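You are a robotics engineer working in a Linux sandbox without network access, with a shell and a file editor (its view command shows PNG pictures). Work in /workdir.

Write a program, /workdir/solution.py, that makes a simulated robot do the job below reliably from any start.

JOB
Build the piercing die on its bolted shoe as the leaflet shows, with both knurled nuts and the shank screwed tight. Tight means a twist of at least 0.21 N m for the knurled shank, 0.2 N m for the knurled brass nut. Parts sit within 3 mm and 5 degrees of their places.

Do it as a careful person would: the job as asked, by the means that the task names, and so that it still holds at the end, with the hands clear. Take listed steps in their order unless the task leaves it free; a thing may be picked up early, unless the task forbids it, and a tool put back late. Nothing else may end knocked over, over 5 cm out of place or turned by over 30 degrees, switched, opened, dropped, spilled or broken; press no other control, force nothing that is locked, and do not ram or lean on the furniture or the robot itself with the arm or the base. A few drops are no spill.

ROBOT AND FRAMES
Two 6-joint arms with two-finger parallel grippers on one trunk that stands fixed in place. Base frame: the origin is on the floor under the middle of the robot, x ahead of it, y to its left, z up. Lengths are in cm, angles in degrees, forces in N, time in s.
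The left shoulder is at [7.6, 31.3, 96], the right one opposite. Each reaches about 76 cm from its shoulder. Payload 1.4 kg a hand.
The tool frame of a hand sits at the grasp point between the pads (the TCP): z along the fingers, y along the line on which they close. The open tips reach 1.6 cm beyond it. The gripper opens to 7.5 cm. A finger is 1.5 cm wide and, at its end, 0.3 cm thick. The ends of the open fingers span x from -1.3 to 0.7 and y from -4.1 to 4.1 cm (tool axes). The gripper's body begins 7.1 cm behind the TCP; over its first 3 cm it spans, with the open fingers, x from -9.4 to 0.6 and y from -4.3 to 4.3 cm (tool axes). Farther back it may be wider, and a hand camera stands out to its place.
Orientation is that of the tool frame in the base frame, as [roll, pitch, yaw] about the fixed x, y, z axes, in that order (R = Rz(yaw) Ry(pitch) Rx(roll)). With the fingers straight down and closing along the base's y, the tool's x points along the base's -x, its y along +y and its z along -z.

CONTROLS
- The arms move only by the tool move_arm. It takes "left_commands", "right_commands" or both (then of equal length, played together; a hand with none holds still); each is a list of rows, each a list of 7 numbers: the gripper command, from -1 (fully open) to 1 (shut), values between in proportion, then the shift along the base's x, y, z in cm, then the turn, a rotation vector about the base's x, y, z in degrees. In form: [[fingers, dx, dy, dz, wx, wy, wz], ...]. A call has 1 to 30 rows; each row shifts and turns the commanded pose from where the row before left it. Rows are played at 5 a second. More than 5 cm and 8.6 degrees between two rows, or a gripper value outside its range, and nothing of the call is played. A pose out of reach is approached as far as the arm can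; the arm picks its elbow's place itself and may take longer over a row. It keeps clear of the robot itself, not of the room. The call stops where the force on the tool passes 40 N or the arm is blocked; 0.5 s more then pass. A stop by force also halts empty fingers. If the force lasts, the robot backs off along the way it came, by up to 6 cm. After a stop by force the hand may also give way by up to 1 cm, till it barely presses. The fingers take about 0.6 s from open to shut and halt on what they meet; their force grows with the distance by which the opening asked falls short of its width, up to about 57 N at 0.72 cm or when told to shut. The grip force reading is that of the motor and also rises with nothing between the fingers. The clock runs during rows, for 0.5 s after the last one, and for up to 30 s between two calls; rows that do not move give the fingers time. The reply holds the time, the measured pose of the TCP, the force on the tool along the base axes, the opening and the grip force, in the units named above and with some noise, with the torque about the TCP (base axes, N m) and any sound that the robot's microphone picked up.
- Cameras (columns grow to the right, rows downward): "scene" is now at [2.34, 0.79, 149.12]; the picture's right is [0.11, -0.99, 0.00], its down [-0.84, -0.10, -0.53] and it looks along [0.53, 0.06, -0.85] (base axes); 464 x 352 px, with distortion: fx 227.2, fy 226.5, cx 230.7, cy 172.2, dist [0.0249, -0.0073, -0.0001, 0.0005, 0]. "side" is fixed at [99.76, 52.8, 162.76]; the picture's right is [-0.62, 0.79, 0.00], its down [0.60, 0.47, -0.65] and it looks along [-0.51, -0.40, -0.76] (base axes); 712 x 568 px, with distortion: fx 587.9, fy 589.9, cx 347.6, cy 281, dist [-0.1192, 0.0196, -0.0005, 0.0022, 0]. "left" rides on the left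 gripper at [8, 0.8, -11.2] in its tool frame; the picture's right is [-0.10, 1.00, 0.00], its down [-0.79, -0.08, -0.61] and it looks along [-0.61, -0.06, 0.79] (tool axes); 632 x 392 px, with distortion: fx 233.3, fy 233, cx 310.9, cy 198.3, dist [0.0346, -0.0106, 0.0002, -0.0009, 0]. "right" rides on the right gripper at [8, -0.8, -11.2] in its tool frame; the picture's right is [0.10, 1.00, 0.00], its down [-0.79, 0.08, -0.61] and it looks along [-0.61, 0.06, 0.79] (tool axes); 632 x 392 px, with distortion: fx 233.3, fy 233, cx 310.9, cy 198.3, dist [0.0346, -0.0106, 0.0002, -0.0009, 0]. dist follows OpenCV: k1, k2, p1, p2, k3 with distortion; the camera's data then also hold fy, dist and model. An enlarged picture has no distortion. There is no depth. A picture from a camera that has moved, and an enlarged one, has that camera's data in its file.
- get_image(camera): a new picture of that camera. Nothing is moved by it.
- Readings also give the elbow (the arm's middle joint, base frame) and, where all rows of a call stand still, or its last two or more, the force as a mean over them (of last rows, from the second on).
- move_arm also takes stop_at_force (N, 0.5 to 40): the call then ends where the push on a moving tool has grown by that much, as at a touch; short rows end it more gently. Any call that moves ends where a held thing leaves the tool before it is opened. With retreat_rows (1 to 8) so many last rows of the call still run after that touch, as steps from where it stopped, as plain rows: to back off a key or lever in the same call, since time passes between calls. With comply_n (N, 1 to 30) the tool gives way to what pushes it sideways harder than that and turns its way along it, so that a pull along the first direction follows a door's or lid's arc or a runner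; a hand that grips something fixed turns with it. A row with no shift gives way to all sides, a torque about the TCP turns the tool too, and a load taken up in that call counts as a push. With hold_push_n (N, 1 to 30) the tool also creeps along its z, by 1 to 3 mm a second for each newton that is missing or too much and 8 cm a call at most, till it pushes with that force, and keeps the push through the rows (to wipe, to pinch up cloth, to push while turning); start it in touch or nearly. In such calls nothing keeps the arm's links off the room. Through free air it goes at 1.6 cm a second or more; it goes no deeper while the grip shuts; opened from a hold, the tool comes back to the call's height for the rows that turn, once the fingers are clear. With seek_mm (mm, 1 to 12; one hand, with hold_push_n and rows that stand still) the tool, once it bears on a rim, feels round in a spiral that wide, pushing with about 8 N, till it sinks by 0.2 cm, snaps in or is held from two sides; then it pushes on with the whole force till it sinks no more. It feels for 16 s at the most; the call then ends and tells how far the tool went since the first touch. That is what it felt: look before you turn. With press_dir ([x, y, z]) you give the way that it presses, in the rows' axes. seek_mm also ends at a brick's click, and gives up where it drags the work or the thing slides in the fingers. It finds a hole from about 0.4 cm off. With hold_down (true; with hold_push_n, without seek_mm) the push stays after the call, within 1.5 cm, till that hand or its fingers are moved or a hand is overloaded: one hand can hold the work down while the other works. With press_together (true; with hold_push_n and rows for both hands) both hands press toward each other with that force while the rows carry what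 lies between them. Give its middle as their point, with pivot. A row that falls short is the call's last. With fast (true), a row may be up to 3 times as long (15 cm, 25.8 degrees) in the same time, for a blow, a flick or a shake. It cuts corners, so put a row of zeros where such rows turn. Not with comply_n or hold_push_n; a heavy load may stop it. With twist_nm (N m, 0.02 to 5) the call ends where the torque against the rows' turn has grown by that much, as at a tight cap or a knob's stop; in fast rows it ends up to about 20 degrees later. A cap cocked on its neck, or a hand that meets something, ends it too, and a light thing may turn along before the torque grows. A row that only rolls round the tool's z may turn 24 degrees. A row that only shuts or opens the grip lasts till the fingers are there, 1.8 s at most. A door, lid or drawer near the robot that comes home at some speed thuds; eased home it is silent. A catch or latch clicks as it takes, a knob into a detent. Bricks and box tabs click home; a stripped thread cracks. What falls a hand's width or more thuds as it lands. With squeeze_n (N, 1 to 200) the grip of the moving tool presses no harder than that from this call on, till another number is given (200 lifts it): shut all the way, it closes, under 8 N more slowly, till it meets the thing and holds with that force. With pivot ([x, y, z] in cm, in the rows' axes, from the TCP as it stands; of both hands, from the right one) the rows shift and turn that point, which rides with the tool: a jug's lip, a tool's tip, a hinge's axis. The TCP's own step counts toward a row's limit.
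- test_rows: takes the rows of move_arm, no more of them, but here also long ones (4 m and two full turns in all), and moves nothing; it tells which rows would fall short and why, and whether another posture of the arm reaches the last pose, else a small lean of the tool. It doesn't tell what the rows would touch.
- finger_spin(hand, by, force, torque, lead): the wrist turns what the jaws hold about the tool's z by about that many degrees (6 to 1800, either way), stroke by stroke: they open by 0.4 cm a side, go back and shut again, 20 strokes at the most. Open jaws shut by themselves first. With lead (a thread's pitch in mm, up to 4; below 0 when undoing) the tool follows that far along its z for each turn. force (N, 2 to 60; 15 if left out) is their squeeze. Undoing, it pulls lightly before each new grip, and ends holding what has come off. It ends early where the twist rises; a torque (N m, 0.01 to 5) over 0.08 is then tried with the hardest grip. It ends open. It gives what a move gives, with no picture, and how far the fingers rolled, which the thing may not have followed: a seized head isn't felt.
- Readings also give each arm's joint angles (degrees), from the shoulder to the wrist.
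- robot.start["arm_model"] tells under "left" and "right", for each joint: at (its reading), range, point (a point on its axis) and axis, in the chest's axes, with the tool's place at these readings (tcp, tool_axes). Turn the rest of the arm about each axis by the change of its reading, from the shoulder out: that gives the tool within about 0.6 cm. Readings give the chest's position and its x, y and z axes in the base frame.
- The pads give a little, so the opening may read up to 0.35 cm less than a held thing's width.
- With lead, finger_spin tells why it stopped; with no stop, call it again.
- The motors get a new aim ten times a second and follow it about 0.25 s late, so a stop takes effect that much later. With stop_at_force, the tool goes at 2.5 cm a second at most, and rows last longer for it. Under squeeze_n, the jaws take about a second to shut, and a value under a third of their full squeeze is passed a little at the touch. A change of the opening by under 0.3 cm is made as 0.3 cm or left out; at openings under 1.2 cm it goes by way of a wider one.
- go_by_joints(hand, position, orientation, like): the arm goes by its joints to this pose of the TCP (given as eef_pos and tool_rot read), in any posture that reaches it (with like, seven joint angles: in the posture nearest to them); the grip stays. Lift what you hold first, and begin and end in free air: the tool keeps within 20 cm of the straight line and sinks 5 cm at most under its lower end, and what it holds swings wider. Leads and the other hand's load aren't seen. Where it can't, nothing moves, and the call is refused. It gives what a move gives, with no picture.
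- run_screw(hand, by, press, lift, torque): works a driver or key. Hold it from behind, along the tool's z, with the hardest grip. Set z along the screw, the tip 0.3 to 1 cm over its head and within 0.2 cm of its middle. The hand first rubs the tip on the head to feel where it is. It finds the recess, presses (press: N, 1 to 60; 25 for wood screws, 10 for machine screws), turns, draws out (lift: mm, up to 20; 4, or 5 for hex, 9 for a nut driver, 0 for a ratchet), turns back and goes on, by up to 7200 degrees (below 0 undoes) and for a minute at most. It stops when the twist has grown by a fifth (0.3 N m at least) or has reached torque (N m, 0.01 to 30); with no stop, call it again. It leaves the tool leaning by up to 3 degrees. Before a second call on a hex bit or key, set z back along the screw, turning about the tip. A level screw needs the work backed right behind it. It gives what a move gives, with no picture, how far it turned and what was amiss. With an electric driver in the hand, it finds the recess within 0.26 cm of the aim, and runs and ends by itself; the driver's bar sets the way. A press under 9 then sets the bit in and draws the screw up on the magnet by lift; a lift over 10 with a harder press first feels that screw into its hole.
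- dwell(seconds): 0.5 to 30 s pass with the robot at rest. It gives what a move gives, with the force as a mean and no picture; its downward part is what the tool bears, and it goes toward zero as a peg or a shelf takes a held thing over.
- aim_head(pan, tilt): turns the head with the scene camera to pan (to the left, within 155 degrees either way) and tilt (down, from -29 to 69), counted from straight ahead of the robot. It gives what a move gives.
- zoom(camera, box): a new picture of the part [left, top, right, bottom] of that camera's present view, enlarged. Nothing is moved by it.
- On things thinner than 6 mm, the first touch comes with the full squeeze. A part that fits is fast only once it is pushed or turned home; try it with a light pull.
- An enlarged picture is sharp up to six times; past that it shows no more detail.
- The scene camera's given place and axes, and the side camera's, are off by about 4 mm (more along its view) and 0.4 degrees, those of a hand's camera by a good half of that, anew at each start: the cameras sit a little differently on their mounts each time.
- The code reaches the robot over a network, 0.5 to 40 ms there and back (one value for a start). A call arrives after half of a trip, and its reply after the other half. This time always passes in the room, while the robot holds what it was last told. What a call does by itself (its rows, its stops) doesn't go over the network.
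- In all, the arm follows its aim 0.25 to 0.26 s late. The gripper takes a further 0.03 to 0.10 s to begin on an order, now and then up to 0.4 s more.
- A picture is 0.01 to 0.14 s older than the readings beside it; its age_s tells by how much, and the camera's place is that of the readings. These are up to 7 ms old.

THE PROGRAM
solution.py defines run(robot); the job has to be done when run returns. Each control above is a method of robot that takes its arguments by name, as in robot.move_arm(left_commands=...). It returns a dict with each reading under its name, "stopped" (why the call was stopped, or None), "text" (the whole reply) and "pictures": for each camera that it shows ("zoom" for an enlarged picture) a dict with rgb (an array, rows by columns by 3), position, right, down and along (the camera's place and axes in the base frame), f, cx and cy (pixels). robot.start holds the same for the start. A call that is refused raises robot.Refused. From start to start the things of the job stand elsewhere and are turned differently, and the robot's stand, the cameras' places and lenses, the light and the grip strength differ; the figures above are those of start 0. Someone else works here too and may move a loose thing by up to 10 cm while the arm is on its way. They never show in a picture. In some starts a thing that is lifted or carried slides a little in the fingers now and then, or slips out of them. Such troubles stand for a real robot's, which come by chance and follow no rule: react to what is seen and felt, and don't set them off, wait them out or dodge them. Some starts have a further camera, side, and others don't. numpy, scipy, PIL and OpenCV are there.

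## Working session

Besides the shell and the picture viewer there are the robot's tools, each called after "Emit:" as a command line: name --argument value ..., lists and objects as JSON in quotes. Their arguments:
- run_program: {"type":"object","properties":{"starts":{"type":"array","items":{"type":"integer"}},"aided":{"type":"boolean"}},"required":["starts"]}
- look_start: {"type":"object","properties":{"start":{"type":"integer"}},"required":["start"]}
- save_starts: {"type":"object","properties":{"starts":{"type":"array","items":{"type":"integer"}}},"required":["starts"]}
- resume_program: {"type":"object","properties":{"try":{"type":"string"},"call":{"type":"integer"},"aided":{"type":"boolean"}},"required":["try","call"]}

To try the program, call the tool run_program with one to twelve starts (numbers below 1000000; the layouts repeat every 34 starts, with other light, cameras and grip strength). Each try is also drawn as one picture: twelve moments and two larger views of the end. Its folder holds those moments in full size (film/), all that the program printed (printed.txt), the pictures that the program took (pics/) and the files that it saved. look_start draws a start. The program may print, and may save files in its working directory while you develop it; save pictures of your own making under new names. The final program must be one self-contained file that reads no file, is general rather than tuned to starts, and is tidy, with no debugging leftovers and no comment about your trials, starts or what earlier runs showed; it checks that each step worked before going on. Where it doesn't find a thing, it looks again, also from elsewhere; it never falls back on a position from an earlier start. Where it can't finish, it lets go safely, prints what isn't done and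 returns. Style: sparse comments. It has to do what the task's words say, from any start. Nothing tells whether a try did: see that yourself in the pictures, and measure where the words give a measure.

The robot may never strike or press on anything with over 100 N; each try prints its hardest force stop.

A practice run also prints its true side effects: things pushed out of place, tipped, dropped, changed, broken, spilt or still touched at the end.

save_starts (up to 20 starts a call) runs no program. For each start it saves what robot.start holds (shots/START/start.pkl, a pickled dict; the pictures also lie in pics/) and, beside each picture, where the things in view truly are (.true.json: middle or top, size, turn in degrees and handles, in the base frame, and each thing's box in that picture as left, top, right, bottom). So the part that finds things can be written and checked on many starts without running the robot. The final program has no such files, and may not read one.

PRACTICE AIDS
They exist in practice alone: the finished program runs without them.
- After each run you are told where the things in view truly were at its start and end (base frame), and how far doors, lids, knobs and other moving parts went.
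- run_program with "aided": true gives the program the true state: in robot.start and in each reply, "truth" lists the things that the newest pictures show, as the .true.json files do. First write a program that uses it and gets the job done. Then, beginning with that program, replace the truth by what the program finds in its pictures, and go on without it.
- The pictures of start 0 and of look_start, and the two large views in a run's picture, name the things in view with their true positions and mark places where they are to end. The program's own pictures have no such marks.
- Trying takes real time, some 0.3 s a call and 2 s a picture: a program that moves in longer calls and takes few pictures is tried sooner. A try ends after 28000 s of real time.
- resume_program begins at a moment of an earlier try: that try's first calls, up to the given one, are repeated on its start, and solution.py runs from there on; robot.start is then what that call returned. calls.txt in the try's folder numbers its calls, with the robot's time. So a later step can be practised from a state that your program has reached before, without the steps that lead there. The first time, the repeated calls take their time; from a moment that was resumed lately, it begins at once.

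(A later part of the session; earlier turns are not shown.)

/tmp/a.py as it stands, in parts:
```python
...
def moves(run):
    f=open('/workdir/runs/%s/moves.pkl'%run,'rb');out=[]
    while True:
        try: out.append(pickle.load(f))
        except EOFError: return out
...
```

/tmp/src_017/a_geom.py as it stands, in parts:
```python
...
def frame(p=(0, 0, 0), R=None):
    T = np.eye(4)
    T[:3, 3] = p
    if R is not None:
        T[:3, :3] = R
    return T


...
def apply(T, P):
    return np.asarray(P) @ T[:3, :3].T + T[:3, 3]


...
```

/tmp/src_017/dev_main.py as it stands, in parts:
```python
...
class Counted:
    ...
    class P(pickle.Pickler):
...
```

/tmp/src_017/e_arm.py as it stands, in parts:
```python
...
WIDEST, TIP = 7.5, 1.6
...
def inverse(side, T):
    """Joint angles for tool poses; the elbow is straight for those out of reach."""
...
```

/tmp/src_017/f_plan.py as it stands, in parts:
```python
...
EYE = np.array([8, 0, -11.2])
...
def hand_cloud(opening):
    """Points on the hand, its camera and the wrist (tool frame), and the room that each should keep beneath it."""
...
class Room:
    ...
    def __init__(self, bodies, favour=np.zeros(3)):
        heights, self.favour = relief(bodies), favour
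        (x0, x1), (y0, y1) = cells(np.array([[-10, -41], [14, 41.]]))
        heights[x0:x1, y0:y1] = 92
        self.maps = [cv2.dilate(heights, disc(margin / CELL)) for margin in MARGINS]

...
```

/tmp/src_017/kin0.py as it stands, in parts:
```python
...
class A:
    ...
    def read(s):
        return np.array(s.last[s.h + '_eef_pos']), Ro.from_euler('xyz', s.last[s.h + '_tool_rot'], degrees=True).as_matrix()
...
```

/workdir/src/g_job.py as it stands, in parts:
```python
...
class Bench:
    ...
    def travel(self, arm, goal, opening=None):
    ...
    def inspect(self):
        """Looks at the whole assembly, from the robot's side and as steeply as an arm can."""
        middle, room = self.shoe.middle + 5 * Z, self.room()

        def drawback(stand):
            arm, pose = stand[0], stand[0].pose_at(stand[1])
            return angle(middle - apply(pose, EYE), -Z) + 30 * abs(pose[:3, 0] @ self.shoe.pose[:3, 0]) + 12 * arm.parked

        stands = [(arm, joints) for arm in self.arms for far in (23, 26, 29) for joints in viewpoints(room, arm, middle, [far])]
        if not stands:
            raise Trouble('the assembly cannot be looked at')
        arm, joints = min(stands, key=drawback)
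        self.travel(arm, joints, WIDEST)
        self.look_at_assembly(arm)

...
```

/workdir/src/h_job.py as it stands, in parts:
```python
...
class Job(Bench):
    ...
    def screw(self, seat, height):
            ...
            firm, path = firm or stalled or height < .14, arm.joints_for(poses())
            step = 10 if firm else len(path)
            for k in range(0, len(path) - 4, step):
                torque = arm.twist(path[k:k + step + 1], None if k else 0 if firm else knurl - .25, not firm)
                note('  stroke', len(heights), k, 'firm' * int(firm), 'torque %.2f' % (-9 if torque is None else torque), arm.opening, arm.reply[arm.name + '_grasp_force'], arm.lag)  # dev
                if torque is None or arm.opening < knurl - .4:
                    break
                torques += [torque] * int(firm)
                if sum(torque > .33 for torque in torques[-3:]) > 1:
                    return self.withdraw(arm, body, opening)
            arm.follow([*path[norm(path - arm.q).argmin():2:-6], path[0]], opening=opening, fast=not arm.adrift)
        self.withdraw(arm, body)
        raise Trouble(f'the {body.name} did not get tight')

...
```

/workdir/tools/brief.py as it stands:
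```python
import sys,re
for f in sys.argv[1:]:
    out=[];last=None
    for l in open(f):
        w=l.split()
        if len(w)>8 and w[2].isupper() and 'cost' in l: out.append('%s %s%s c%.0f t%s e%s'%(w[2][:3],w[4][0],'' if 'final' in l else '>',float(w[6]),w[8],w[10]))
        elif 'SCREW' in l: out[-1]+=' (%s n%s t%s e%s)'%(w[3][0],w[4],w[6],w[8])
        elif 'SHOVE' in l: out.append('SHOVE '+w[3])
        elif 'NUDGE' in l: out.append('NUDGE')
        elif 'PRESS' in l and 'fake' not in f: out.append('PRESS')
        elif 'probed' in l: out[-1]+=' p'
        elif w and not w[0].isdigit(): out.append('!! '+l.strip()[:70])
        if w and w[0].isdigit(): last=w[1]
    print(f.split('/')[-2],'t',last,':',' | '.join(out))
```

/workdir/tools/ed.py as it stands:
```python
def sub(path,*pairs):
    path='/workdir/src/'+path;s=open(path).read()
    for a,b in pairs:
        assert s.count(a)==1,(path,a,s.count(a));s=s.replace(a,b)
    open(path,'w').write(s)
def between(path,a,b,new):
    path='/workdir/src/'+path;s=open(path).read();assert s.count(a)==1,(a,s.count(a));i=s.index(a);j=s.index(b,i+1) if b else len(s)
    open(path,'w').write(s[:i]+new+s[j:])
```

```bash
cd /workdir; sed -i 's/        arm, joints = min(stands, key=drawback)\n//' src/g_job.py; python3 - <<'EOF'
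exec(open('/workdir/tools/ed.py').read())
sub('g_job.py',("""key=drawback)
        self.travel(arm, joints, WIDEST)""","""key=drawback)
        self.travel(arm, joints, 0)"""))
EOF
grep -v "   move" runs/017_start15/log.txt | sed -n 1,140p | cut -c1-210 | grep -v checkpoint | head -120
```

```text
2 4 mount [  7.88   0.87 -11.01]
4 7 mount [  7.7   -0.77 -11.  ]
23 8   found shoe 0.82 [45.92 -4.87 74.  ] [-0. -0.  1.]
23 8   found rack 0.62 [53.16 28.64 74.  ] [-0. -0.  1.]
23 8   found pillar 0.68 [53.18 32.26 74.6 ] [-0.    0.01  1.  ]
23 8   found pillar 0.66 [53.2  37.27 74.6 ] [0.   0.01 1.  ]
23 8   found punch 0.58 [53.16 27.75 74.6 ] [0.   0.01 1.  ]
23 8   found punch 0.56 [53.13 23.74 74.6 ] [0. 0. 1.]
23 8   found holder 1.06 [ 33.77 -39.38  74.  ] [0. 0. 1.]
23 8   found stripper 1.01 [34.14 11.63 74.  ] [-0. -0.  1.]
23 8   found block 1.06 [37.92 29.23 74.  ] [-0. -0.  1.]
23 8   found spring 1.06 [ 32.01 -10.62  74.  ] [-0. -0.  1.]
23 8   found spring 1.04 [ 49.97 -20.25  74.  ] [-0. -0.  1.]
23 8   found disc 1.00 [ 68.36 -52.9   74.  ] [ 0. -0.  1.]
23 8   found spacer 0.96 [32.74 21.16 74.  ] [-0. -0.  1.]
23 8   found spacer 0.96 [50.32 10.95 74.  ] [-0. -0.  1.]
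23 8   found nut 0.92 [ 32.78 -24.2   74.  ] [-0.  0.  1.]
23 8   found nut 0.90 [30.22  0.62 74.  ] [-0. -0.  1.]
23 8   found bush 0.85 [ 47.64 -48.71  74.  ] [-0. -0.  1.]
23 8   found bush 0.83 [ 61.89 -42.42  74.  ] [-0. -0.  1.]
23 8   found shank 0.67 [ 47.11 -35.25  75.69] [ 0.93 -0.35 -0.1 ]
23 8   found button 0.75 [25.06 22.32 74.  ] [0. 0. 1.]
23 8   found button 0.69 [ 44.33 -25.04  74.  ] [ 0. -0.  1.]
23 8   found pin 0.59 [45.71 18.36 74.  ] [-0.  0.  1.]
25 21 bearings left 0.90 [ 1.02  0.39 -0.15  1.56  0.4  -1.18] [1.51 1.64 1.44 1.93 2.4  2.16]
27 24 bearings left 0.89 [ 0.28  0.02 -0.15 -0.01 -0.24  0.02] [0.34 0.32 0.34 0.49 0.57 0.45]
29 26 bearings left 0.85 [-0.07  0.18 -0.14  0.49  0.06 -0.21] [0.33 0.33 0.31 0.48 0.51 0.43]
32 38 bearings right 0.79 [ 0.64  0.12 -0.26  0.99  0.26 -1.29] [1.43 1.6  1.32 1.97 2.36 2.16]
34 40 bearings right 0.81 [ 0.13 -0.34  0.04 -0.36  0.01 -0.07] [0.32 0.32 0.31 0.54 0.57 0.44]
36 42 bearings right 0.84 [ 0.24  0.03 -0.02 -0.22 -0.13 -0.07] [0.31 0.31 0.32 0.48 0.49 0.42]
36 42 BLOCK 0 left cost 1.3 tilt 20 elbow 140/65 [37.92 29.23 74.  ] [-0. -0.  1.] final
39 51   look block 1.13 body [-0.1   0.1  -0.    0.05  0.02  0.12] hand [ 0.28 -0.02  0.26 -0.48 -0.21 -0.03]
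41 52   look block 1.13 body [ 0.   -0.01 -0.    0.03  0.04 -0.11] hand [ 0.02  0.11  0.02 -0.19 -0.12  0.01]
42 53   before grip [-0.    0.    0.03 -0.   -0.03  0.  ]
43 55   gripped 4.59 53.2 [-0.01 -0.    0.05  0.    0.04 -0.01]
46 60   seat look 1.04 1.05 0.93 held [ 0.02  0.02  0.02  0.05 -0.2   0.07] hand [-0.03  0.04 -0.11  0.41  0.31 -0.24]
48 61   seat look 1.07 1.08 0.96 held [-0.    0.    0.01  0.01 -0.03 -0.03] hand [ 0.11  0.1  -0.05  0.16  0.03  0.09]
48 61   hover [ 0.05  0.28 -0.54  0.45  0.7   0.21] 4.5
53 65   steered [-0.17  0.15 -0.16 -0.22  1.01 -0.05] 3.1
54 66   dipped [-0.24  0.2   0.03 -0.4   0.81 -0.05]
55 68   dipped [-0.23  0.18 -0.01 -0.35  0.88 -0.  ]
56 68   seat look 1.09 1.10 0.96 held [ 0.    0.01  0.    0.07 -0.03  0.02] hand [-0.01  0.02  0.02  0.07  0.02  0.03]
56 68   probed [-0.23  0.21  0.01 -0.21  0.88  0.05]
58 69   seat look 1.05 1.06 0.97 held [-0.   -0.   -0.    0.01 -0.02 -0.01] hand [ 0.03 -0.02 -0.01  0.   -0.02  0.03]
58 69   hover [-0.34  0.31 -0.17  0.    1.07  0.02] 7.0
63 73   steered [ 0.01  0.01 -0.13 -0.9   0.04  0.17] 1.2
64 73   seat look 1.06 1.07 0.93 held [ 0.   -0.    0.   -0.03 -0.02  0.01] hand [ 0.05 -0.01  0.06  0.02 -0.   -0.07]
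64 73   hover [ 0.07 -0.01 -0.07 -0.9   0.01  0.11] 1.6
67 75   steered [-0.    0.05 -0.08 -0.78  0.14  0.05] 1.0
68 75   seat look 1.06 1.07 0.96 held [-0.    0.    0.    0.01 -0.02 -0.  ] hand [-0.03  0.03 -0.04  0.03  0.04  0.02]
68 75   hover [-0.04  0.08 -0.12 -0.73  0.15  0.07] 1.2
69 77   dipped [-0.05  0.08 -0.24 -0.74  0.15  0.07]
70 78   dipped [-0.06  0.09 -0.59 -0.59  0.34  0.07]
71 80   lowered [-0.02 -0.07  0.29 -0.1   0.26 -0.04] 
73 82   check block 0.94 [ 0.05  0.   -0.01 -0.01 -0.14 -0.02] hand [ 0.08 -0.02 -0.02  0.06 -0.1   0.05]
73 82 BUTTON -1.6 right cost 0.1 tilt 0 elbow 106/66 [ 44.33 -25.04  74.  ] [ 0. -0.  1.] final
76 94   look button 0.85 body [ 0.03  0.03 -0.   -0.04 -0.01  0.  ] hand [ 0.   -0.01  0.02  0.38  0.08  0.01]
78 96   look button 0.91 body [-0.    0.   -0.   -0.05 -0.03 -0.  ] hand [ 0.06 -0.01  0.01  0.24  0.12  0.01]
79 97   before grip [ 0.    0.11  0.06  0.16 -0.05 -0.03]
80 99   gripped 1.44 53.2 [-0.04  0.14 -0.01  0.24  0.06 -0.02]
84 103   seat look 0.94 0.95 0.96 held [-0.01  0.03  0.   -0.19 -0.11  0.  ] hand [-0.08 -0.09 -0.08 -0.35  0.29 -0.08]
87 104   seat look 0.91 0.92 0.94 held [-0.   -0.    0.   -0.    0.03  0.  ] hand [ 0.05 -0.05  0.01 -0.05 -0.11 -0.06]
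87 104   hover [ 0.1  -0.14  0.36 -0.11 -0.01 -0.09] 4.0
92 108   steered [-0.09 -0.08 -0.22  0.03  0.96  1.74] 1.1
93 110   dipped [-0.05 -0.06 -0.34  0.19  0.78  1.85]
94 111   dipped [-0.05 -0.05 -0.79  0.14  0.95  1.9 ]
96 112   check button 0.83 [-0.   -0.02  0.02 -0.11  0.02  0.  ] hand [ 0.07  0.05 -0.02  0.11 -0.05 -0.01]
96 112 BUTTON 1.6 left cost 2.4 tilt 15 elbow 153/58 [25.06 22.32 74.  ] [0. 0. 1.] final
99 122   look button 0.81 body [ 0.02  0.01 -0.    0.01  0.03  0.  ] hand [ 0.    0.01 -0.   -0.08 -0.19  0.01]
101 123   look button 0.87 body [-0.01 -0.   -0.    0.02  0.05  0.  ] hand [ 0.12  0.05  0.03 -0.08 -0.22  0.01]
103 125    >> move_arm None | left hand out of reach, approached as far as the arm can: row 3 (row 3: the arm would meet the robot's body; short by 0.6 cm and 0.0 degrees) / left joints allow a turn about the t
104 126    >> move_arm None | left hand out of reach, approached as far as the arm can: row 1 (row 1: the arm would meet the robot's body; short by 1.1 cm and 1.0 degrees) / left joints allow a turn about the t
104 126   before grip [-0.18  0.05  0.77  0.07  0.31 -0.05]
Trying again: the fingers did not get around the button
105 127 TROUBLE 
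125 131 survey for []
125 131 BUTTON 1.6 left cost 2.4 tilt 20 elbow 153/67 [25.05 22.32 74.  ] [ 0. -0.  1.] final
127 136   look button 0.86 body [ 0.03 -0.04  0.    0.    0.01  0.  ] hand [-0.01  0.02 -0.01 -0.03 -0.05  0.  ]
128 137    >> move_arm None | left hand out of reach, approached as far as the arm can: row 1 (row 1: the arm would meet the robot's body; short by 1.1 cm and 1.0 degrees) / left joints allow a turn about the t
129 137   look button 0.90 body [ 0.    0.01  0.   -0.02  0.04 -0.  ] hand [-0.   -0.09 -0.    0.06 -0.13  0.01]
130 138    >> move_arm None | left hand out of reach, approached as far as the arm can: row 1 (row 1: the arm would meet the robot's body; short by 1.1 cm and 2.0 degrees) / left joints allow a turn about the t
131 138    >> move_arm None | left hand out of reach, approached as far as the arm can: row 1 (row 1: the arm would meet the robot's body; short by 1.1 cm and 1.0 degrees) / left joints allow a turn about the t
132 139    >> move_arm None | left hand out of reach, approached as far as the arm can: row 1 (row 1: the arm would meet the robot's body; short by 2.9 cm and 2.0 degrees) / left joints allow a turn about the t
132 139   before grip [ 0.04 -0.21  2.25  0.18 -0.46  0.01]
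Trying again: the fingers did not get around the button
133 140 TROUBLE 
153 145 survey for []
153 145 BUTTON 1.6 right cost 2.9 tilt 20 elbow 48/76 [25.05 22.32 74.  ] [ 0. -0.  1.] final
156 154   look button 0.89 body [0.06 0.26 0.01 0.06 0.01 0.  ] hand [-0.06 -0.16 -0.63 -0.48  0.02  0.01]
158 156   look button 0.91 body [-0.    0.   -0.    0.05 -0.    0.  ] hand [ 0.07 -0.01  0.01 -0.21 -0.   -0.  ]
162 159   before grip [ 0.05 -0.02 -0.12  0.1  -0.18 -0.2 ]
163 160   gripped 1.48 53.0 [ 0.07 -0.01 -0.08  0.19 -0.27 -0.22]
167 166   seat look 0.95 0.96 0.91 held [-0.01 -0.01  0.   -0.06  0.03  0.  ] hand [-0.02 -0.14  0.32  0.05  0.14 -0.12]
170 167   seat look 0.94 0.95 0.92 held [ 0.   -0.01  0.01 -0.01  0.02  0.  ] hand [-0.03  0.06 -0.02  0.11  0.08 -0.01]
170 167   hover [-0.09  0.01  0.06  0.47  0.17 -0.32] 1.9
171 169   steered [ 0.01  0.01  0.04  0.45 -0.19  0.76] 0.4
172 170   dipped [-0.1  -0.06 -0.49  0.2   0.25  0.77]
173 171   dipped [-0.1  -0.06 -0.77  0.11  0.38  0.77]
175 173   check button 0.87 [-0.04 -0.01 -0.    0.12 -0.08 -0.  ] hand [ 0.01 -0.04  0.06  0.1  -0.02  0.08]
175 173 PIN 0 left cost 1.3 tilt -15 elbow 107/61 [45.73 18.37 74.  ] [-0.  0.  1.] final
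178 183   look pin 0.83 body [-0.1  -0.01 -0.    0.01  0.01 -0.  ] hand [ 0.04  0.01  0.22 -0.08 -0.07 -0.  ]
180 184   look pin 0.83 body [-0.    0.01 -0.    0.01  0.   -0.  ] hand [ 0.05 -0.13  0.02 -0.06 -0.01 -0.01]
182 185   look pin 0.01 body [ 0.  0.  0. -0.  0.  0.] hand [ 0.  0.  0. -0.  0.  0.]
182 185   look pin 0.02 body [0. 0. 0. 0. 0. 0.] hand [0. 0. 0. 0. 0. 0.]
182 185   look pin 0.01 body [ 0.  0.  0. -0.  0.  0.] hand [ 0.  0.  0. -0.  0.  0.]
182 185   look pin 0.00 body [0. 0. 0. 0. 0. 0.] hand [0. 0. 0. 0. 0. 0.]
182 185   look pin 0.02 body [0. 0. 0. 0. 0. 0.] hand [ 0.  0.  0.  0.  0. -0.]
182 185   look pin 0.01 body [0. 0. 0. 0. 0. 0.] hand [0. 0. 0. 0. 0. 0.]
182 185   look pin 0.01 body [0. 0. 0. 0. 0. 0.] hand [0. 0. 0. 0. 0. 0.]
Trying again: the pin is not where it was
182 185 TROUBLE 
202 192 survey for ['pin']
202 192   found pin 0.36 [42.66 25.87 74.  ] [0. 0. 1.]
202 192 PIN 0 left cost 1.2 tilt -10 elbow 104/58 [42.66 25.87 74.  ] [0. 0. 1.] final
204 198   look pin 0.24 body [ 0.19  0.1  -0.    0.01 -0.    0.  ] hand [-0.08 -0.04  0.04 -0.05  0.04  0.  ]
204 198   look pin 0.26 body [-0.   -0.    0.    0.   -0.01 -0.11] hand [ 0.    0.01 -0.01 -0.01  0.04  0.01]
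204 198   look pin 0.46 body [ 0.01  0.01 -0.   -0.01 -0.   -1.03] hand [-0.03 -0.05  0.16  0.02  0.02  0.03]
204 198   look pin 0.24 body [-0.    0.   -0.    0.01 -0.01  0.  ] hand [ 0.01 -0.02  0.05 -0.06  0.03  0.  ]
204 198   look pin 0.19 body [-0.01  0.01 -0.    0.   -0.    0.48] hand [ 0.05 -0.05  0.02 -0.02  0.01 -0.02]
204 198   look pin 0.19 body [-0.01 -0.   -0.    0.   -0.   -2.3 ] hand [ 0.03  0.01  0.13 -0.02  0.01  0.07]
```

```bash
cd /workdir; cat > /tmp/body.py <<'EOF'
exec(open('/workdir/tools/lib.py').read())
np.set_printoptions(precision=1,suppress=True,linewidth=200)
cloud,_=hand_cloud(3.0)
out=[]
for f in sorted(glob.glob('/workdir/runs/01[3-7]_start*/moves.pkl')):
    h=open(f,'rb')
    while True:
        try: name,kw,r=pickle.load(h)
        except EOFError: break
        if name!='move_arm': continue
        s='left' if 'left_commands' in kw else 'right';side=1 if s=='left' else -1
        T=frame(r[s+'_eef_pos'],Rotation.from_euler('xyz',r[s+'_tool_rot'],degrees=True).as_matrix())
        q=inverse(side,T);P=apply(T,cloud)
        hit="robot's body" in r['text'] or 'other arm' in r['text']
        if abs(q[0])<75 and (hit or q[2]>140): out.append((f.split('/')[3],r['t'],s,hit,q,P[P[:,0].argmin()],apply(T,EYE),T[:3,3]))
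last=None
for o in out:
    key=(o[0],int(o[1]/15),o[3])
    if key!=last: print(*o)
    last=key
EOF
python3 /tmp/body.py | cut -c1-200 | head -50
```

```text
013_start1 1178.0 right False [ -3.   22.9 140.4  -8.9 -34.  -51.4] [ 25.4 -29.1  93.4] [ 31.8 -26.3  79.6] [ 38.2 -38.1  76.5]
013_start1 1190.1 right False [  0.5  18.4 142.4  -8.5 -42.  -53. ] [ 24.7 -27.1  94.1] [ 31.8 -26.   80.4] [ 38.  -38.2  79. ]
013_start3 1159.0 right False [ 11.1  20.6 141.9   1.5 -38.  -68.1] [ 23.1 -22.6  93.6] [ 29.6 -19.6  79.8] [ 36.  -31.3  76.6]
013_start3 1171.3 right False [ 15.8  17.  142.    5.8 -47.4 -71.8] [ 22.2 -20.4  94.1] [ 29.5 -19.2  80.5] [ 36.  -31.3  79.2]
013_start3 1385.9 right False [  6.8  21.4 140.8  11.2  44.4  78.1] [ 24.  -25.4  91. ] [ 30.9 -32.   79.2] [ 31.3 -18.4  76.8]
013_start3 1402.8 right False [  3.1  16.8 141.1  14.3  53.   77.5] [ 23.7 -32.2  97.2] [ 30.7 -31.6  80.3] [ 31.7 -17.9  80.1]
015_start4 119.2 left False [ 11.5   5.7 142.    9.3  -4.7 -10. ] [19.6 37.  89.5] [22. 35. 88.] [33.8 35.  81. ]
015_start4 120.5 left False [ 10.6  10.5 143.4   3.1  -4.2  -9.5] [19.8 36.7 87.4] [22.2 34.7 85.9] [34.  34.7 78.8]
015_start5 615.1 right False [ 13.3  10.5 141.8 -22.  -11.2  -9.8] [ 25.5 -23.   95.9] [ 30.7 -23.1  85.3] [ 44.5 -23.5  84.4]
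015_start5 921.0 right False [ 16.4   3.5 161.5 -26.  -23.  -14.5] [ 16.6 -24.9  93.5] [ 20.8 -24.9  82.1] [ 34.1 -27.4  80. ]
015_start7 724.7 right False [  5.6  -1.  148.3  15.7  17.9  37.8] [ 18.3 -34.5  89.5] [ 21.3 -34.1  87.9] [ 29.2 -25.2  81. ]
016_start6 176.4 left False [  6.    5.8 148.1   0.9  -3.9  -1.4] [18.5 33.4 87.3] [21.  31.5 86. ] [33.  31.8 79.3]
016_start6 180.6 left False [  6.2  13.7 151.3 -10.8  -3.6  -1.5] [18.2 33.5 83.9] [20.7 31.6 82.6] [32.8 32.  76. ]
016_start8 1479.5 left False [-10.3  12.9 140.3  22.2   1.6 105.2] [22.6 25.  99.9] [32.  13.3 89.7] [32.2 21.4 78.6]
016_start8 1791.6 left False [ 47.2  11.6 141.7  23.1   3.5 -81.2] [ 9.7 54.3 90.7] [12.1 55.1 90.5] [18.7 51.6 79. ]
016_start9 1410.3 right False [-18.3  13.2 140.5  -2.5   9.1  14.9] [ 21.9 -40.5  86.2] [ 24.4 -38.5  85. ] [ 37.  -38.6  79.3]
016_start9 1428.2 right False [-20.3  18.2 141.6  -7.9   9.7  16.8] [ 21.4 -41.4  84. ] [ 24.  -39.5  82.8] [ 36.5 -39.6  77. ]
016_start9 1749.4 left True [-28.1  52.8  46.1  48.6   4.  -37.4] [ 42.8   6.4 108.5] [50.7 15.1 98.4] [59.   6.1 92.2]
016_start9 1755.4 left True [-28.1  52.9  46.3  48.1   4.1 -37.4] [ 42.9   6.3 108.3] [50.8 15.  98.3] [59.1  6.  92. ]
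017_start15 53.1 left False [ -3.5  18.9 140.8   0.    4.4  15. ] [21.1 27.6 85.2] [23.7 26.1 83.7] [35.  28.4 76. ]
017_start15 121.9 left False [-24.6  -1.7 150.5  28.   14.1  85.6] [ 15.5  21.9 101.4] [18.8 12.4 88.8] [24.2 21.5 80. ]
017_start15 125.0 left True [-24.7   5.2 152.2  20.6  13.7  85.5] [15.7 21.8 99. ] [18.7 12.4 86.3] [23.9 21.4 77.4]
017_start15 126.6 left False [-24.4   0.1 151.1  26.6  13.7  85.3] [ 15.6  22.  100.9] [18.6 12.5 88.2] [23.8 21.6 79.2]
017_start15 136.0 left False [-29.7  -1.1 149.8  29.6  19.   90.7] [ 14.7  20.  101.1] [18.4 11.5 88. ] [24.1 21.1 80. ]
017_start15 136.9 left True [-29.7   1.6 150.8  26.1  19.1  90.8] [ 14.7  19.9 100. ] [18.5 11.5 86.9] [24.1 21.2 78.9]
017_start15 140.0 left False [-29.5  -2.7 149.8  31.7  19.2  90.6] [ 14.5  20.1 101.7] [18.2 11.7 88.5] [23.8 21.4 80.5]
017_start16 209.9 left False [-18.4  14.4 140.   15.7  -0.5  17.5] [17.1 19.8 89.6] [19.1 21.6 87.4] [28.8 20.8 77.7]
017_start16 211.2 left False [-18.7  18.3 140.6  11.1  -0.6  17.8] [17.2 19.6 87.8] [19.2 21.5 85.7] [28.9 20.6 76. ]
017_start16 231.8 left False [  4.4   4.5 147.    7.3  10.5  36.9] [20.1 25.  88.2] [23.3 25.  86.9] [32.4 32.5 79.8]
017_start18 811.8 right False [-21.1  11.4 142.2   6.1   7.8  21.3] [ 18.4 -37.7  87.6] [ 20.8 -39.7  86. ] [ 32.3 -39.4  78.6]
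```

```bash
cd /workdir; python3 - <<'EOF'
exec(open('/workdir/tools/ed.py').read())
sub('f_plan.py',("[14, 41.]","[16.8, 41]"))
sub('h_job.py',("torque > .33 for","torque > .4 for"))
EOF
python3 tools/build.py x_try; (for s in 10 11 12 13; do python3 tools/fake.py $s >/dev/null 2>&1; echo == $s; grep -E "^[0-9]+ [0-9]+ [A-Z]{3,}|Trying|Stopped|Not done|built" /tmp/fake_start$s/log.txt | cut -c1-110 | awk '{ if ($0 ~ /cost [0-9]\.[0-9]/ && $0 ~ /cost [0-3]\./ && $0 ~ /final/) next; print }'; done) 2>&1 | head -90
```

```text
2365 lines
== 10
350 464 BUSH -8.5 left cost 4.8 tilt 35 elbow 53/76 [62.9   7.36 74.  ] [-0.  0.  1.] final
372 486 BUSH 8.5 left cost 7.1 tilt 45 elbow 51/113 [63.53  0.42 74.  ] [-0.  0.  1.] final
462 581 DISC 0 right cost 3.6 tilt 0 elbow 57/86 [ 53.33 -17.53  74.  ] [ 0. -0.  1.] [33.  0. 74.]
Trying again: the fingers did not get around the disc
474 597 TROUBLE 
476 603 DISC 0 right cost 3.6 tilt 0 elbow 57/86 [ 53.33 -17.53  74.  ] [ 0. -0.  1.] [33.  0. 74.]
512 653 SHANK 0 right cost 7.7 tilt 60 elbow 61/70 [51.93 -3.6  75.64] [ 0.15 -0.98 -0.1 ] final
The die is built, with both nuts and the shank tight.
== 11
216 261 NUT 4 right cost 4.4 tilt -10 elbow 59/51 [ 49.26 -19.41  74.  ] [ 0. -0.  1.] [47.  5. 74.]
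361 454 SPRING 8.5 left cost 5.4 tilt 40 elbow 47/112 [63.26  1.2  74.  ] [-0. -0.  1.] final
478 575 DISC 0 right cost 5.5 tilt 30 elbow 54/95 [ 64.24 -20.89  74.  ] [ 0. -0.  1.] [43.  0. 74.]
514 622 SHANK 0 left cost 7.9 tilt 60 elbow 72/149 [35.09 13.56 75.64] [ 0.06 -0.99 -0.1 ] final
The die is built, with both nuts and the shank tight.
== 12
52 72 BUTTON 1.6 left cost 4.8 tilt 25 elbow 51/74 [62.73 22.21 74.  ] [0. 0. 1.] final
415 548 PUNCH -1.6 left cost 9.3 tilt 30 elbow 75/62 [52.38 24.7  74.6 ] [-0.   -0.01  1.  ] final
437 575 PUNCH 1.6 left cost 5.1 tilt 30 elbow 101/71 [52.17 20.71 74.6 ] [-0. -0.  1.] final
479 619 SHANK 0 right cost 10.1 tilt -95 elbow 52/117 [ 56.13 -18.5   75.64] [-0.91  0.41 -0.1 ] [ 38.99 -33.7
493 637 SHANK 0 right cost 6.4 tilt -45 elbow 140/68 [ 38.93 -33.71  75.69] [-0.5   0.86 -0.1 ] final
The die is built, with both nuts and the shank tight.
== 13
52 65 BUTTON 1.6 left cost 4.0 tilt 0 elbow 106/86 [38.9  24.95 74.  ] [0. 0. 1.] [33.  0. 74.]
167 178 STRIPPER 0 left cost 3.5 tilt 0 elbow 64/86 [50.42 35.   74.  ] [-0.  0.  1.] [33.  0. 74.]
330 426 PILLAR -8.5 right cost 5.9 tilt 45 elbow 52/138 [56.35 10.59 74.6 ] [0. 0. 1.] final
386 488 SPRING 8.5 right cost 8.4 tilt 50 elbow 52/124 [ 67.47 -56.17  74.  ] [0. 0. 1.] final
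469 577 PUNCH -1.6 right cost 6.0 tilt 40 elbow 53/93 [58.3   2.27 74.6 ] [0. 0. 1.] final
493 597 PUNCH 1.6 left cost 6.0 tilt 40 elbow 79/60 [57.39  6.18 74.6 ] [0.   0.01 1.  ] final
548 661 SHANK 0 right cost 6.6 tilt -45 elbow 57/83 [ 55.47 -68.7   75.64] [-0.96 -0.28 -0.1 ] final
The die is built, with both nuts and the shank tight.
```

```bash
cd /workdir; cp -r src /tmp/src_018; grep -n "PATIENCE" solution.py
```

```text
1897:PATIENCE = 3000
2239:            if max(arm.reply['t'] for arm in self.arms) > PATIENCE:
2353:PATIENCE = 1900
```

Emit:
run_program --starts '[10,11,12,13]'

```text
start 10: the program ran to its end; ended at 1019 s after 698 calls; force stops 0; side effects: none; picture: runs/018_start10/film.png
truly, at the start (base frame, cm): black die block middle [31.3, 24.1, 74.8], turned -6.0 degrees; yellow stripper plate middle [35.9, 61.7, 74.4], turned 34.0 degrees; short locating pin middle [59.2, 24.4, 75.0], turned -146.0 degrees; red punch holder middle [34.3, -12.0, 76.2], turned -84.0 degrees; black backing disc middle [53.5, -16.3, 74.4], turned -78.0 degrees; guide pillar middle [42.5, 51.8, 80.0], turned -70.0 degrees; steel die button middle [51.4, 29.0, 74.8], turned 19.0 degrees; green spacer middle [32.3, 17.4, 74.5], turned 100.0 degrees; blue die spring middle [60.0, 17.9, 76.6], turned -143.0 degrees; brass guide bush middle [63.5, 1.7, 75.2], turned -165.0 degrees; piercing punch middle [45.7, 42.9, 77.2], turned -70.0 degrees; guide pillar middle [44.2, 47.1, 80.0], turned -70.0 degrees; steel die button middle [53.7, 20.5, 74.8], turned 154.0 degrees; green spacer middle [28.5, 40.4, 74.5], turned -30.0 degrees; blue die spring middle [50.4, -32.5, 76.6], turned -44.0 degrees; brass guide bush middle [62.8, 8.7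, 75.2], turned 5.0 degrees
truly, at the end (base frame, cm): black die block middle [44.9, 15.1, 77.2], turned -90.0 degrees; yellow stripper plate middle [45.0, 15.1, 79.4], turned 90.0 degrees; short locating pin middle [44.9, 15.1, 77.8], turned 143.0 degrees; red punch holder middle [45.1, 15.1, 84.6], turned -90.0 degrees; black backing disc middle [45.1, 15.1, 85.0], turned 112.0 degrees; guide pillar middle [45.0, 23.6, 79.8], turned -142.0 degrees; steel die button middle [44.9, 13.5, 77.2], turned 69.0 degrees; green spacer middle [45.0, 19.1, 78.5], turned -6.0 degrees; blue die spring middle [45.1, 23.6, 79.0], turned 71.0 degrees; brass guide bush middle [45.1, 23.6, 82.8], turned -72.0 degrees; piercing punch middle [45.1, 13.5, 81.9], turned 98.0 degrees; guide pillar middle [45.0, 6.5, 79.8], turned 78.0 degrees; steel die button middle [44.9, 16.7, 77.2], turned -37.0 degrees; green spacer middle [45.0, 11.0, 78.5], turned -149.0 degrees; blue die spring middle [44.9, 6.6, 79.0], turned -177.0 degrees; brass guide bush middle [45.0, 6.6, 82.8], turned -19.0 degrees

start 11: the program ran to its end; ended at 1027 s after 758 calls; force stops 0; side effects: none; picture: runs/018_start11/film.png
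truly, at the start (base frame, cm): black die block middle [54.0, 40.4, 74.8], turned 111.0 degrees; yellow stripper plate middle [31.0, 33.4, 74.4], turned 108.0 degrees; short locating pin middle [44.5, 47.0, 75.0], turned -55.0 degrees; red punch holder middle [26.4, -10.4, 76.2], turned 98.0 degrees; black backing disc middle [64.6, -21.0, 74.4], turned 141.0 degrees; guide pillar middle [47.4, 69.6, 80.0], turned -85.0 degrees; steel die button middle [40.0, 60.9, 74.8], turned -99.0 degrees; green spacer middle [56.6, 54.7, 74.5], turned -57.0 degrees; blue die spring middle [63.8, 1.1, 76.6], turned -4.0 degrees; brass guide bush middle [52.4, 12.0, 75.2], turned -5.0 degrees; piercing punch middle [48.1, 60.1, 77.2], turned -85.0 degrees; guide pillar middle [47.8, 64.6, 80.0], turned -85.0 degrees; steel die button middle [57.5, 23.7, 74.8], turned -81.0 degrees; green spacer middle [31.8, 54.3, 74.5], turned 60.0 degrees; blue die spring middle [30.6, 23.7, 76.6], turned -15.0 degrees; brass guide bush middle [40.6, 0.7, 75.2], turned 19.0 degrees
truly, at the end (base frame, cm): black die block middle [44.9, 25.0, 77.2], turned -90.0 degrees; yellow stripper plate middle [45.0, 25.0, 79.4], turned -90.0 degrees; short locating pin middle [44.9, 25.0, 77.8], turned -84.0 degrees; red punch holder middle [45.0, 25.1, 84.6], turned 90.0 degrees; black backing disc middle [45.0, 25.1, 85.0], turned 128.0 degrees; guide pillar middle [45.0, 33.5, 79.8], turned -110.0 degrees; steel die button middle [44.9, 23.4, 77.2], turned -135.0 degrees; green spacer middle [45.0, 29.1, 78.5], turned 56.0 degrees; blue die spring middle [45.1, 33.6, 79.0], turned 91.0 degrees; brass guide bush middle [45.0, 33.6, 82.8], turned 113.0 degrees; piercing punch middle [45.0, 26.7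, 81.9], turned -143.0 degrees; guide pillar middle [45.0, 16.5, 79.8], turned -109.0 degrees; steel die button middle [44.9, 26.6, 77.2], turned -56.0 degrees; green spacer middle [45.0, 21.0, 78.5], turned 133.0 degrees; blue die spring middle [44.9, 16.5, 79.0], turned 56.0 degrees; brass guide bush middle [44.9, 16.5, 82.8], turned -104.0 degrees

start 12: the program ran to its end; ended at 1086 s after 778 calls; force stops 0; side effects: none; picture: runs/018_start12/film.png
truly, at the start (base frame, cm): black die block middle [38.0, 19.0, 74.8], turned 109.0 degrees; yellow stripper plate middle [40.4, 36.8, 74.4], turned -21.0 degrees; short locating pin middle [32.3, 31.6, 75.0], turned 75.0 degrees; red punch holder middle [30.5, -18.8, 76.2], turned 58.0 degrees; black backing disc middle [57.8, -40.2, 74.4], turned 139.0 degrees; guide pillar middle [53.0, 35.2, 80.0], turned -93.0 degrees; steel die button middle [63.1, 23.4, 74.8], turned -159.0 degrees; green spacer middle [29.4, 10.2, 74.5], turned -54.0 degrees; blue die spring middle [36.3, -45.9, 76.6], turned 87.0 degrees; brass guide bush middle [25.5, -49.4, 75.2], turned 92.0 degrees; piercing punch middle [52.5, 25.8, 77.2], turned -93.0 degrees; guide pillar middle [52.7, 30.2, 80.0], turned -93.0 degrees; steel die button middle [37.1, 27.6, 74.8], turned 85.0 degrees; green spacer middle [26.1, 20.8, 74.5], turned 30.0 degrees; blue die spring middle [58.6, -0.7, 76.6], turned -109.0 degrees; brass guide bush middle [49.5, -49.6, 75.2], turned 120.0 degrees
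truly, at the end (base frame, cm): black die block middle [44.9, -5.0, 77.2], turned 90.0 degrees; yellow stripper plate middle [45.1, -4.9, 79.4], turned -90.0 degrees; short locating pin middle [44.9, -5.0, 77.8], turned -79.0 degrees; red punch holder middle [45.1, -5.1, 84.6], turned 90.0 degrees; black backing disc middle [45.1, -5.0, 85.0], turned -172.0 degrees; guide pillar middle [45.1, 3.5, 79.8], turned -142.0 degrees; steel die button middle [44.9, -3.3, 77.2], turned 141.0 degrees; green spacer middle [44.9, -9.0, 78.5], turned 22.0 degrees; blue die spring middle [44.9, -13.6, 79.0], turned 158.0 degrees; brass guide bush middle [45.2, 3.4, 82.8], turned 15.0 degrees; piercing punch middle [45.2, -3.4, 81.9], turned -179.0 degrees; guide pillar middle [45.0, -13.5, 79.8], turned 159.0 degrees; steel die button middle [45.0, -6.6, 77.2], turned -6.0 degrees; green spacer middle [45.0, -1.0, 78.5], turned 43.0 degrees; blue die spring middle [45.2, 3.5, 79.0], turned -74.0 degrees; brass guide bush middle [45.0, -13.6, 82.8], turned 141.0 degrees

start 13: the program ran to its end; ended at 1138 s after 814 calls; force stops 0; side effects: none; picture: runs/018_start13/film.png
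truly, at the start (base frame, cm): black die block middle [33.4, -1.1, 74.8], turned -43.0 degrees; yellow stripper plate middle [50.7, 35.0, 74.4], turned 159.0 degrees; short locating pin middle [47.4, -27.3, 75.9], turned 34.0 degrees; red punch holder middle [30.2, -53.5, 76.2], turned -105.0 degrees; black backing disc middle [50.4, -54.9, 74.4], turned 136.0 degrees; guide pillar middle [55.4, 15.6, 80.0], turned -77.0 degrees; steel die button middle [53.3, -14.0, 74.8], turned 120.0 degrees; green spacer middle [58.1, -7.9, 74.5], turned 22.0 degrees; blue die spring middle [27.7, -11.0, 76.6], turned 38.0 degrees; brass guide bush middle [60.5, -21.8, 75.2], turned 66.0 degrees; piercing punch middle [57.6, 6.4, 77.2], turned -77.0 degrees; guide pillar middle [56.6, 10.7, 80.0], turned -77.0 degrees; steel die button middle [39.3, 25.0, 74.8], turned 59.0 degrees; green spacer middle [31.9, 9.4, 74.5], turned -49.0 degrees; blue die spring middle [67.5, -55.4, 76.6], turned -123.0 degrees; brass guide bush middle [53.9, -42.0, 75.2], turned -70.0 degrees
truly, at the end (base frame, cm): black die block middle [44.9, -15.1, 77.2], turned -90.0 degrees; yellow stripper plate middle [44.9, -15.0, 79.4], turned -90.0 degrees; short locating pin middle [44.9, -15.1, 77.8], turned 38.0 degrees; red punch holder middle [45.0, -15.1, 84.6], turned 90.0 degrees; black backing disc middle [45.0, -15.1, 85.0], turned 111.0 degrees; guide pillar middle [45.0, -6.5, 79.8], turned -129.0 degrees; steel die button middle [45.0, -16.7, 77.2], turned 84.0 degrees; green spacer middle [45.0, -11.0, 78.5], turned -27.0 degrees; blue die spring middle [44.9, -23.6, 79.0], turned 48.0 degrees; brass guide bush middle [45.1, -6.6, 82.8], turned 87.0 degrees; piercing punch middle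 [45.0, -13.5, 81.9], turned -127.0 degrees; guide pillar middle [44.9, -23.6, 79.8], turned -116.0 degrees; steel die button middle [44.9, -13.4, 77.2], turned -30.0 degrees; green spacer middle [45.0, -19.0, 78.5], turned -47.0 degrees; blue die spring middle [45.1, -6.6, 79.0], turned -101.0 degrees; brass guide bush middle [44.8, -23.6, 82.8], turned -139.0 degrees
```

```bash
cd /workdir; python3 tools/brief.py runs/018_start*/log.txt | cut -c1-170 | head -150; grep -c ">>" runs/018_start*/log.txt
```

```text
018_start10 t 1019 : BLO l c0 t0 e130/86 | BUT l c0 t0 e56/87 | BUT l c0 t0 e57/92 | PIN l c1 t-10 e48/67 | SPA l c1 t5 e135/76 | SPA l c1 t5 e123/92 | STR l c0 t0 e66/92
018_start11 t 1027 : BLO l c0 t0 e67/100 | BUT l c0 t0 e53/94 | !! Trying again: the button is not where it was | BUT l c0 t0 e67/94 | BUT l c1 t-5 e50/104 | PIN l c0 t0 
018_start12 t 1086 : BLO l c1 t20 e127/63 | BUT l c3 t25 e141/61 p p | BUT l c5 t25 e52/74 | PIN l c2 t-15 e108/58 | SPA r c0 t0 e63/69 | SPA l c1 t-5 e143/65 | STR l c2 
018_start13 t 1138 : BLO r c0 t0 e98/87 | BUT r c1 t0 e53/81 | BUT l> c4 t0 e106/86 | BUT r c0 t0 e90/92 p | PIN r c0 t0 e76/74 | SPA r c0 t0 e58/79 | SPA r c3 t25 e50/10
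runs/018_start10/log.txt:0
runs/018_start11/log.txt:1
runs/018_start12/log.txt:4
runs/018_start13/log.txt:4
```

```bash
cd /workdir; grep -h "Trying\|Stopped\|Not done\|is built\|HOLDER off\|>>" runs/018_start*/log.txt | cut -c1-200; for s in 10 11 12 13; do echo == $s; grep "stroke.*firm" runs/018_start$s/log.txt | awk '{printf "%s/%s:%s ", $4,$5,$8} END {print ""}'; done
```

```text
661 967   HOLDER off [-0.3   0.3  -0.07]
676 984   HOLDER off [-0.25  0.1  -0.09]
697 1014   HOLDER off [ 0.04  0.05 -0.06]
The die is built, with both nuts and the shank tight.
Trying again: the button is not where it was
Trying again: the fingers missed the spacer
382 536    >> move_arm stopped in row 6 (left hand): the held thing left the tool; the commanded pose is now the measured one | left joints allow a turn about the tool's z of: [160.0, -80.0] / stopped
576 762   HOLDER off [-0.15 -0.18 -0.04]
589 775   HOLDER off [-0.15 -0.01 -0.05]
731 991   HOLDER off [-0.3   0.36 -0.06]
742 1006   HOLDER off [-0.27  0.01 -0.04]
757 1023   HOLDER off [ 0.09  0.02 -0.04]
The die is built, with both nuts and the shank tight.
364 500    >> move_arm stopped in row 6 (right hand): the held thing left the tool; the commanded pose is now the measured one | right joints allow a turn about the tool's z of: [110.0, -130.0] / stop
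370 512    >> move_arm stopped in row 6 (right hand): the held thing left the tool; the commanded pose is now the measured one | right joints allow a turn about the tool's z of: [150.0, -90.0] / stopp
376 521    >> move_arm stopped in row 6 (right hand): the held thing left the tool; the commanded pose is now the measured one | right joints allow a turn about the tool's z of: [150.0, -90.0] / stopp
388 543    >> move_arm stopped in row 6 (right hand): the held thing left the tool; the commanded pose is now the measured one | right joints allow a turn about the tool's z of: [150.0, -90.0] / stopp
732 1011   HOLDER off [-0.42  0.25 -0.1 ]
745 1030   HOLDER off [-0.22  0.21 -0.07]
756 1047   HOLDER off [-0.13  0.22 -0.08]
777 1080   HOLDER off [-0.1  -0.07 -0.1 ]
The die is built, with both nuts and the shank tight.
372 520    >> move_arm stopped in row 6 (right hand): the held thing left the tool; the commanded pose is now the measured one | right joints allow a turn about the tool's z of: [110.0, -120.0] / stop
378 531    >> move_arm stopped in row 6 (right hand): the held thing left the tool; the commanded pose is now the measured one | right joints allow a turn about the tool's z of: [150.0, -80.0] / stopp
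383 541    >> move_arm stopped in row 6 (right hand): the held thing left the tool; the commanded pose is now the measured one | right joints allow a turn about the tool's z of: [150.0, -80.0] / stopp
388 551    >> move_arm stopped in row 6 (right hand): the held thing left the tool; the commanded pose is now the measured one | right joints allow a turn about the tool's z of: [110.0, -130.0] / stop
Trying again: the assembly was not recognised
777 1076   HOLDER off [-0.28  0.3   0.06]
794 1101   HOLDER off [-0.27  0.07  0.05]
813 1133   HOLDER off [-0.    0.07  0.06]
The die is built, with both nuts and the shank tight.
== 10
10/0:0.16 10/10:0.08 10/20:0.09 10/30:0.19 10/40:0.32 10/50:0.47 11/0:0.56 10/0:0.01 10/10:0.05 10/20:0.03 10/30:0.21 10/40:0.27 10/50:0.42 11/0:0.49 10/0:0.06 10/10:0.03 10/20:0.04 10/30:0.55 10/40:0.54 
== 11
10/0:0.14 10/10:0.12 10/20:0.07 10/30:0.25 10/40:0.36 10/50:0.51 11/0:0.54 10/0:0.10 10/10:0.08 10/20:0.10 10/30:0.32 10/40:0.34 10/50:0.36 11/0:0.34 11/10:-9.00 12/0:0.45 12/10:0.50 10/0:0.04 10/10:0.05 10/20:0.06 10/30:0.17 10/40:0.48 10/50:0.70 
== 12
10/0:0.09 10/10:0.07 10/20:0.00 10/30:0.18 10/40:0.42 10/50:0.49 10/0:0.02 10/10:0.08 10/20:0.07 10/30:0.24 10/40:0.34 10/50:0.18 11/0:0.25 11/10:0.28 11/20:-9.00 12/0:0.33 12/10:-9.00 13/0:0.30 13/10:-9.00 14/0:0.34 14/10:0.33 14/20:0.46 14/30:0.32 14/40:0.24 14/50:0.20 15/0:0.35 15/10:-9.00 10/0:0.06 10/10:0.06 10/20:0.04 10/30:0.15 10/40:0.71 10/50:0.43 
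== 13
10/0:0.08 10/10:0.09 10/20:0.09 10/30:0.28 10/40:0.41 10/50:0.58 10/0:0.06 10/10:0.00 10/20:0.04 10/30:0.19 10/40:0.61 10/50:0.39 11/0:0.25 11/10:0.53 11/20:-9.00 12/0:0.28 12/10:-9.00 13/0:0.36 13/10:-9.00 14/0:0.28 14/10:0.58 14/20:-9.00 15/0:0.29 15/10:0.58 10/0:0.07 10/10:0.08 10/20:0.10 10/30:0.26 10/40:0.39 10/50:0.65 11/0:0.74 
```

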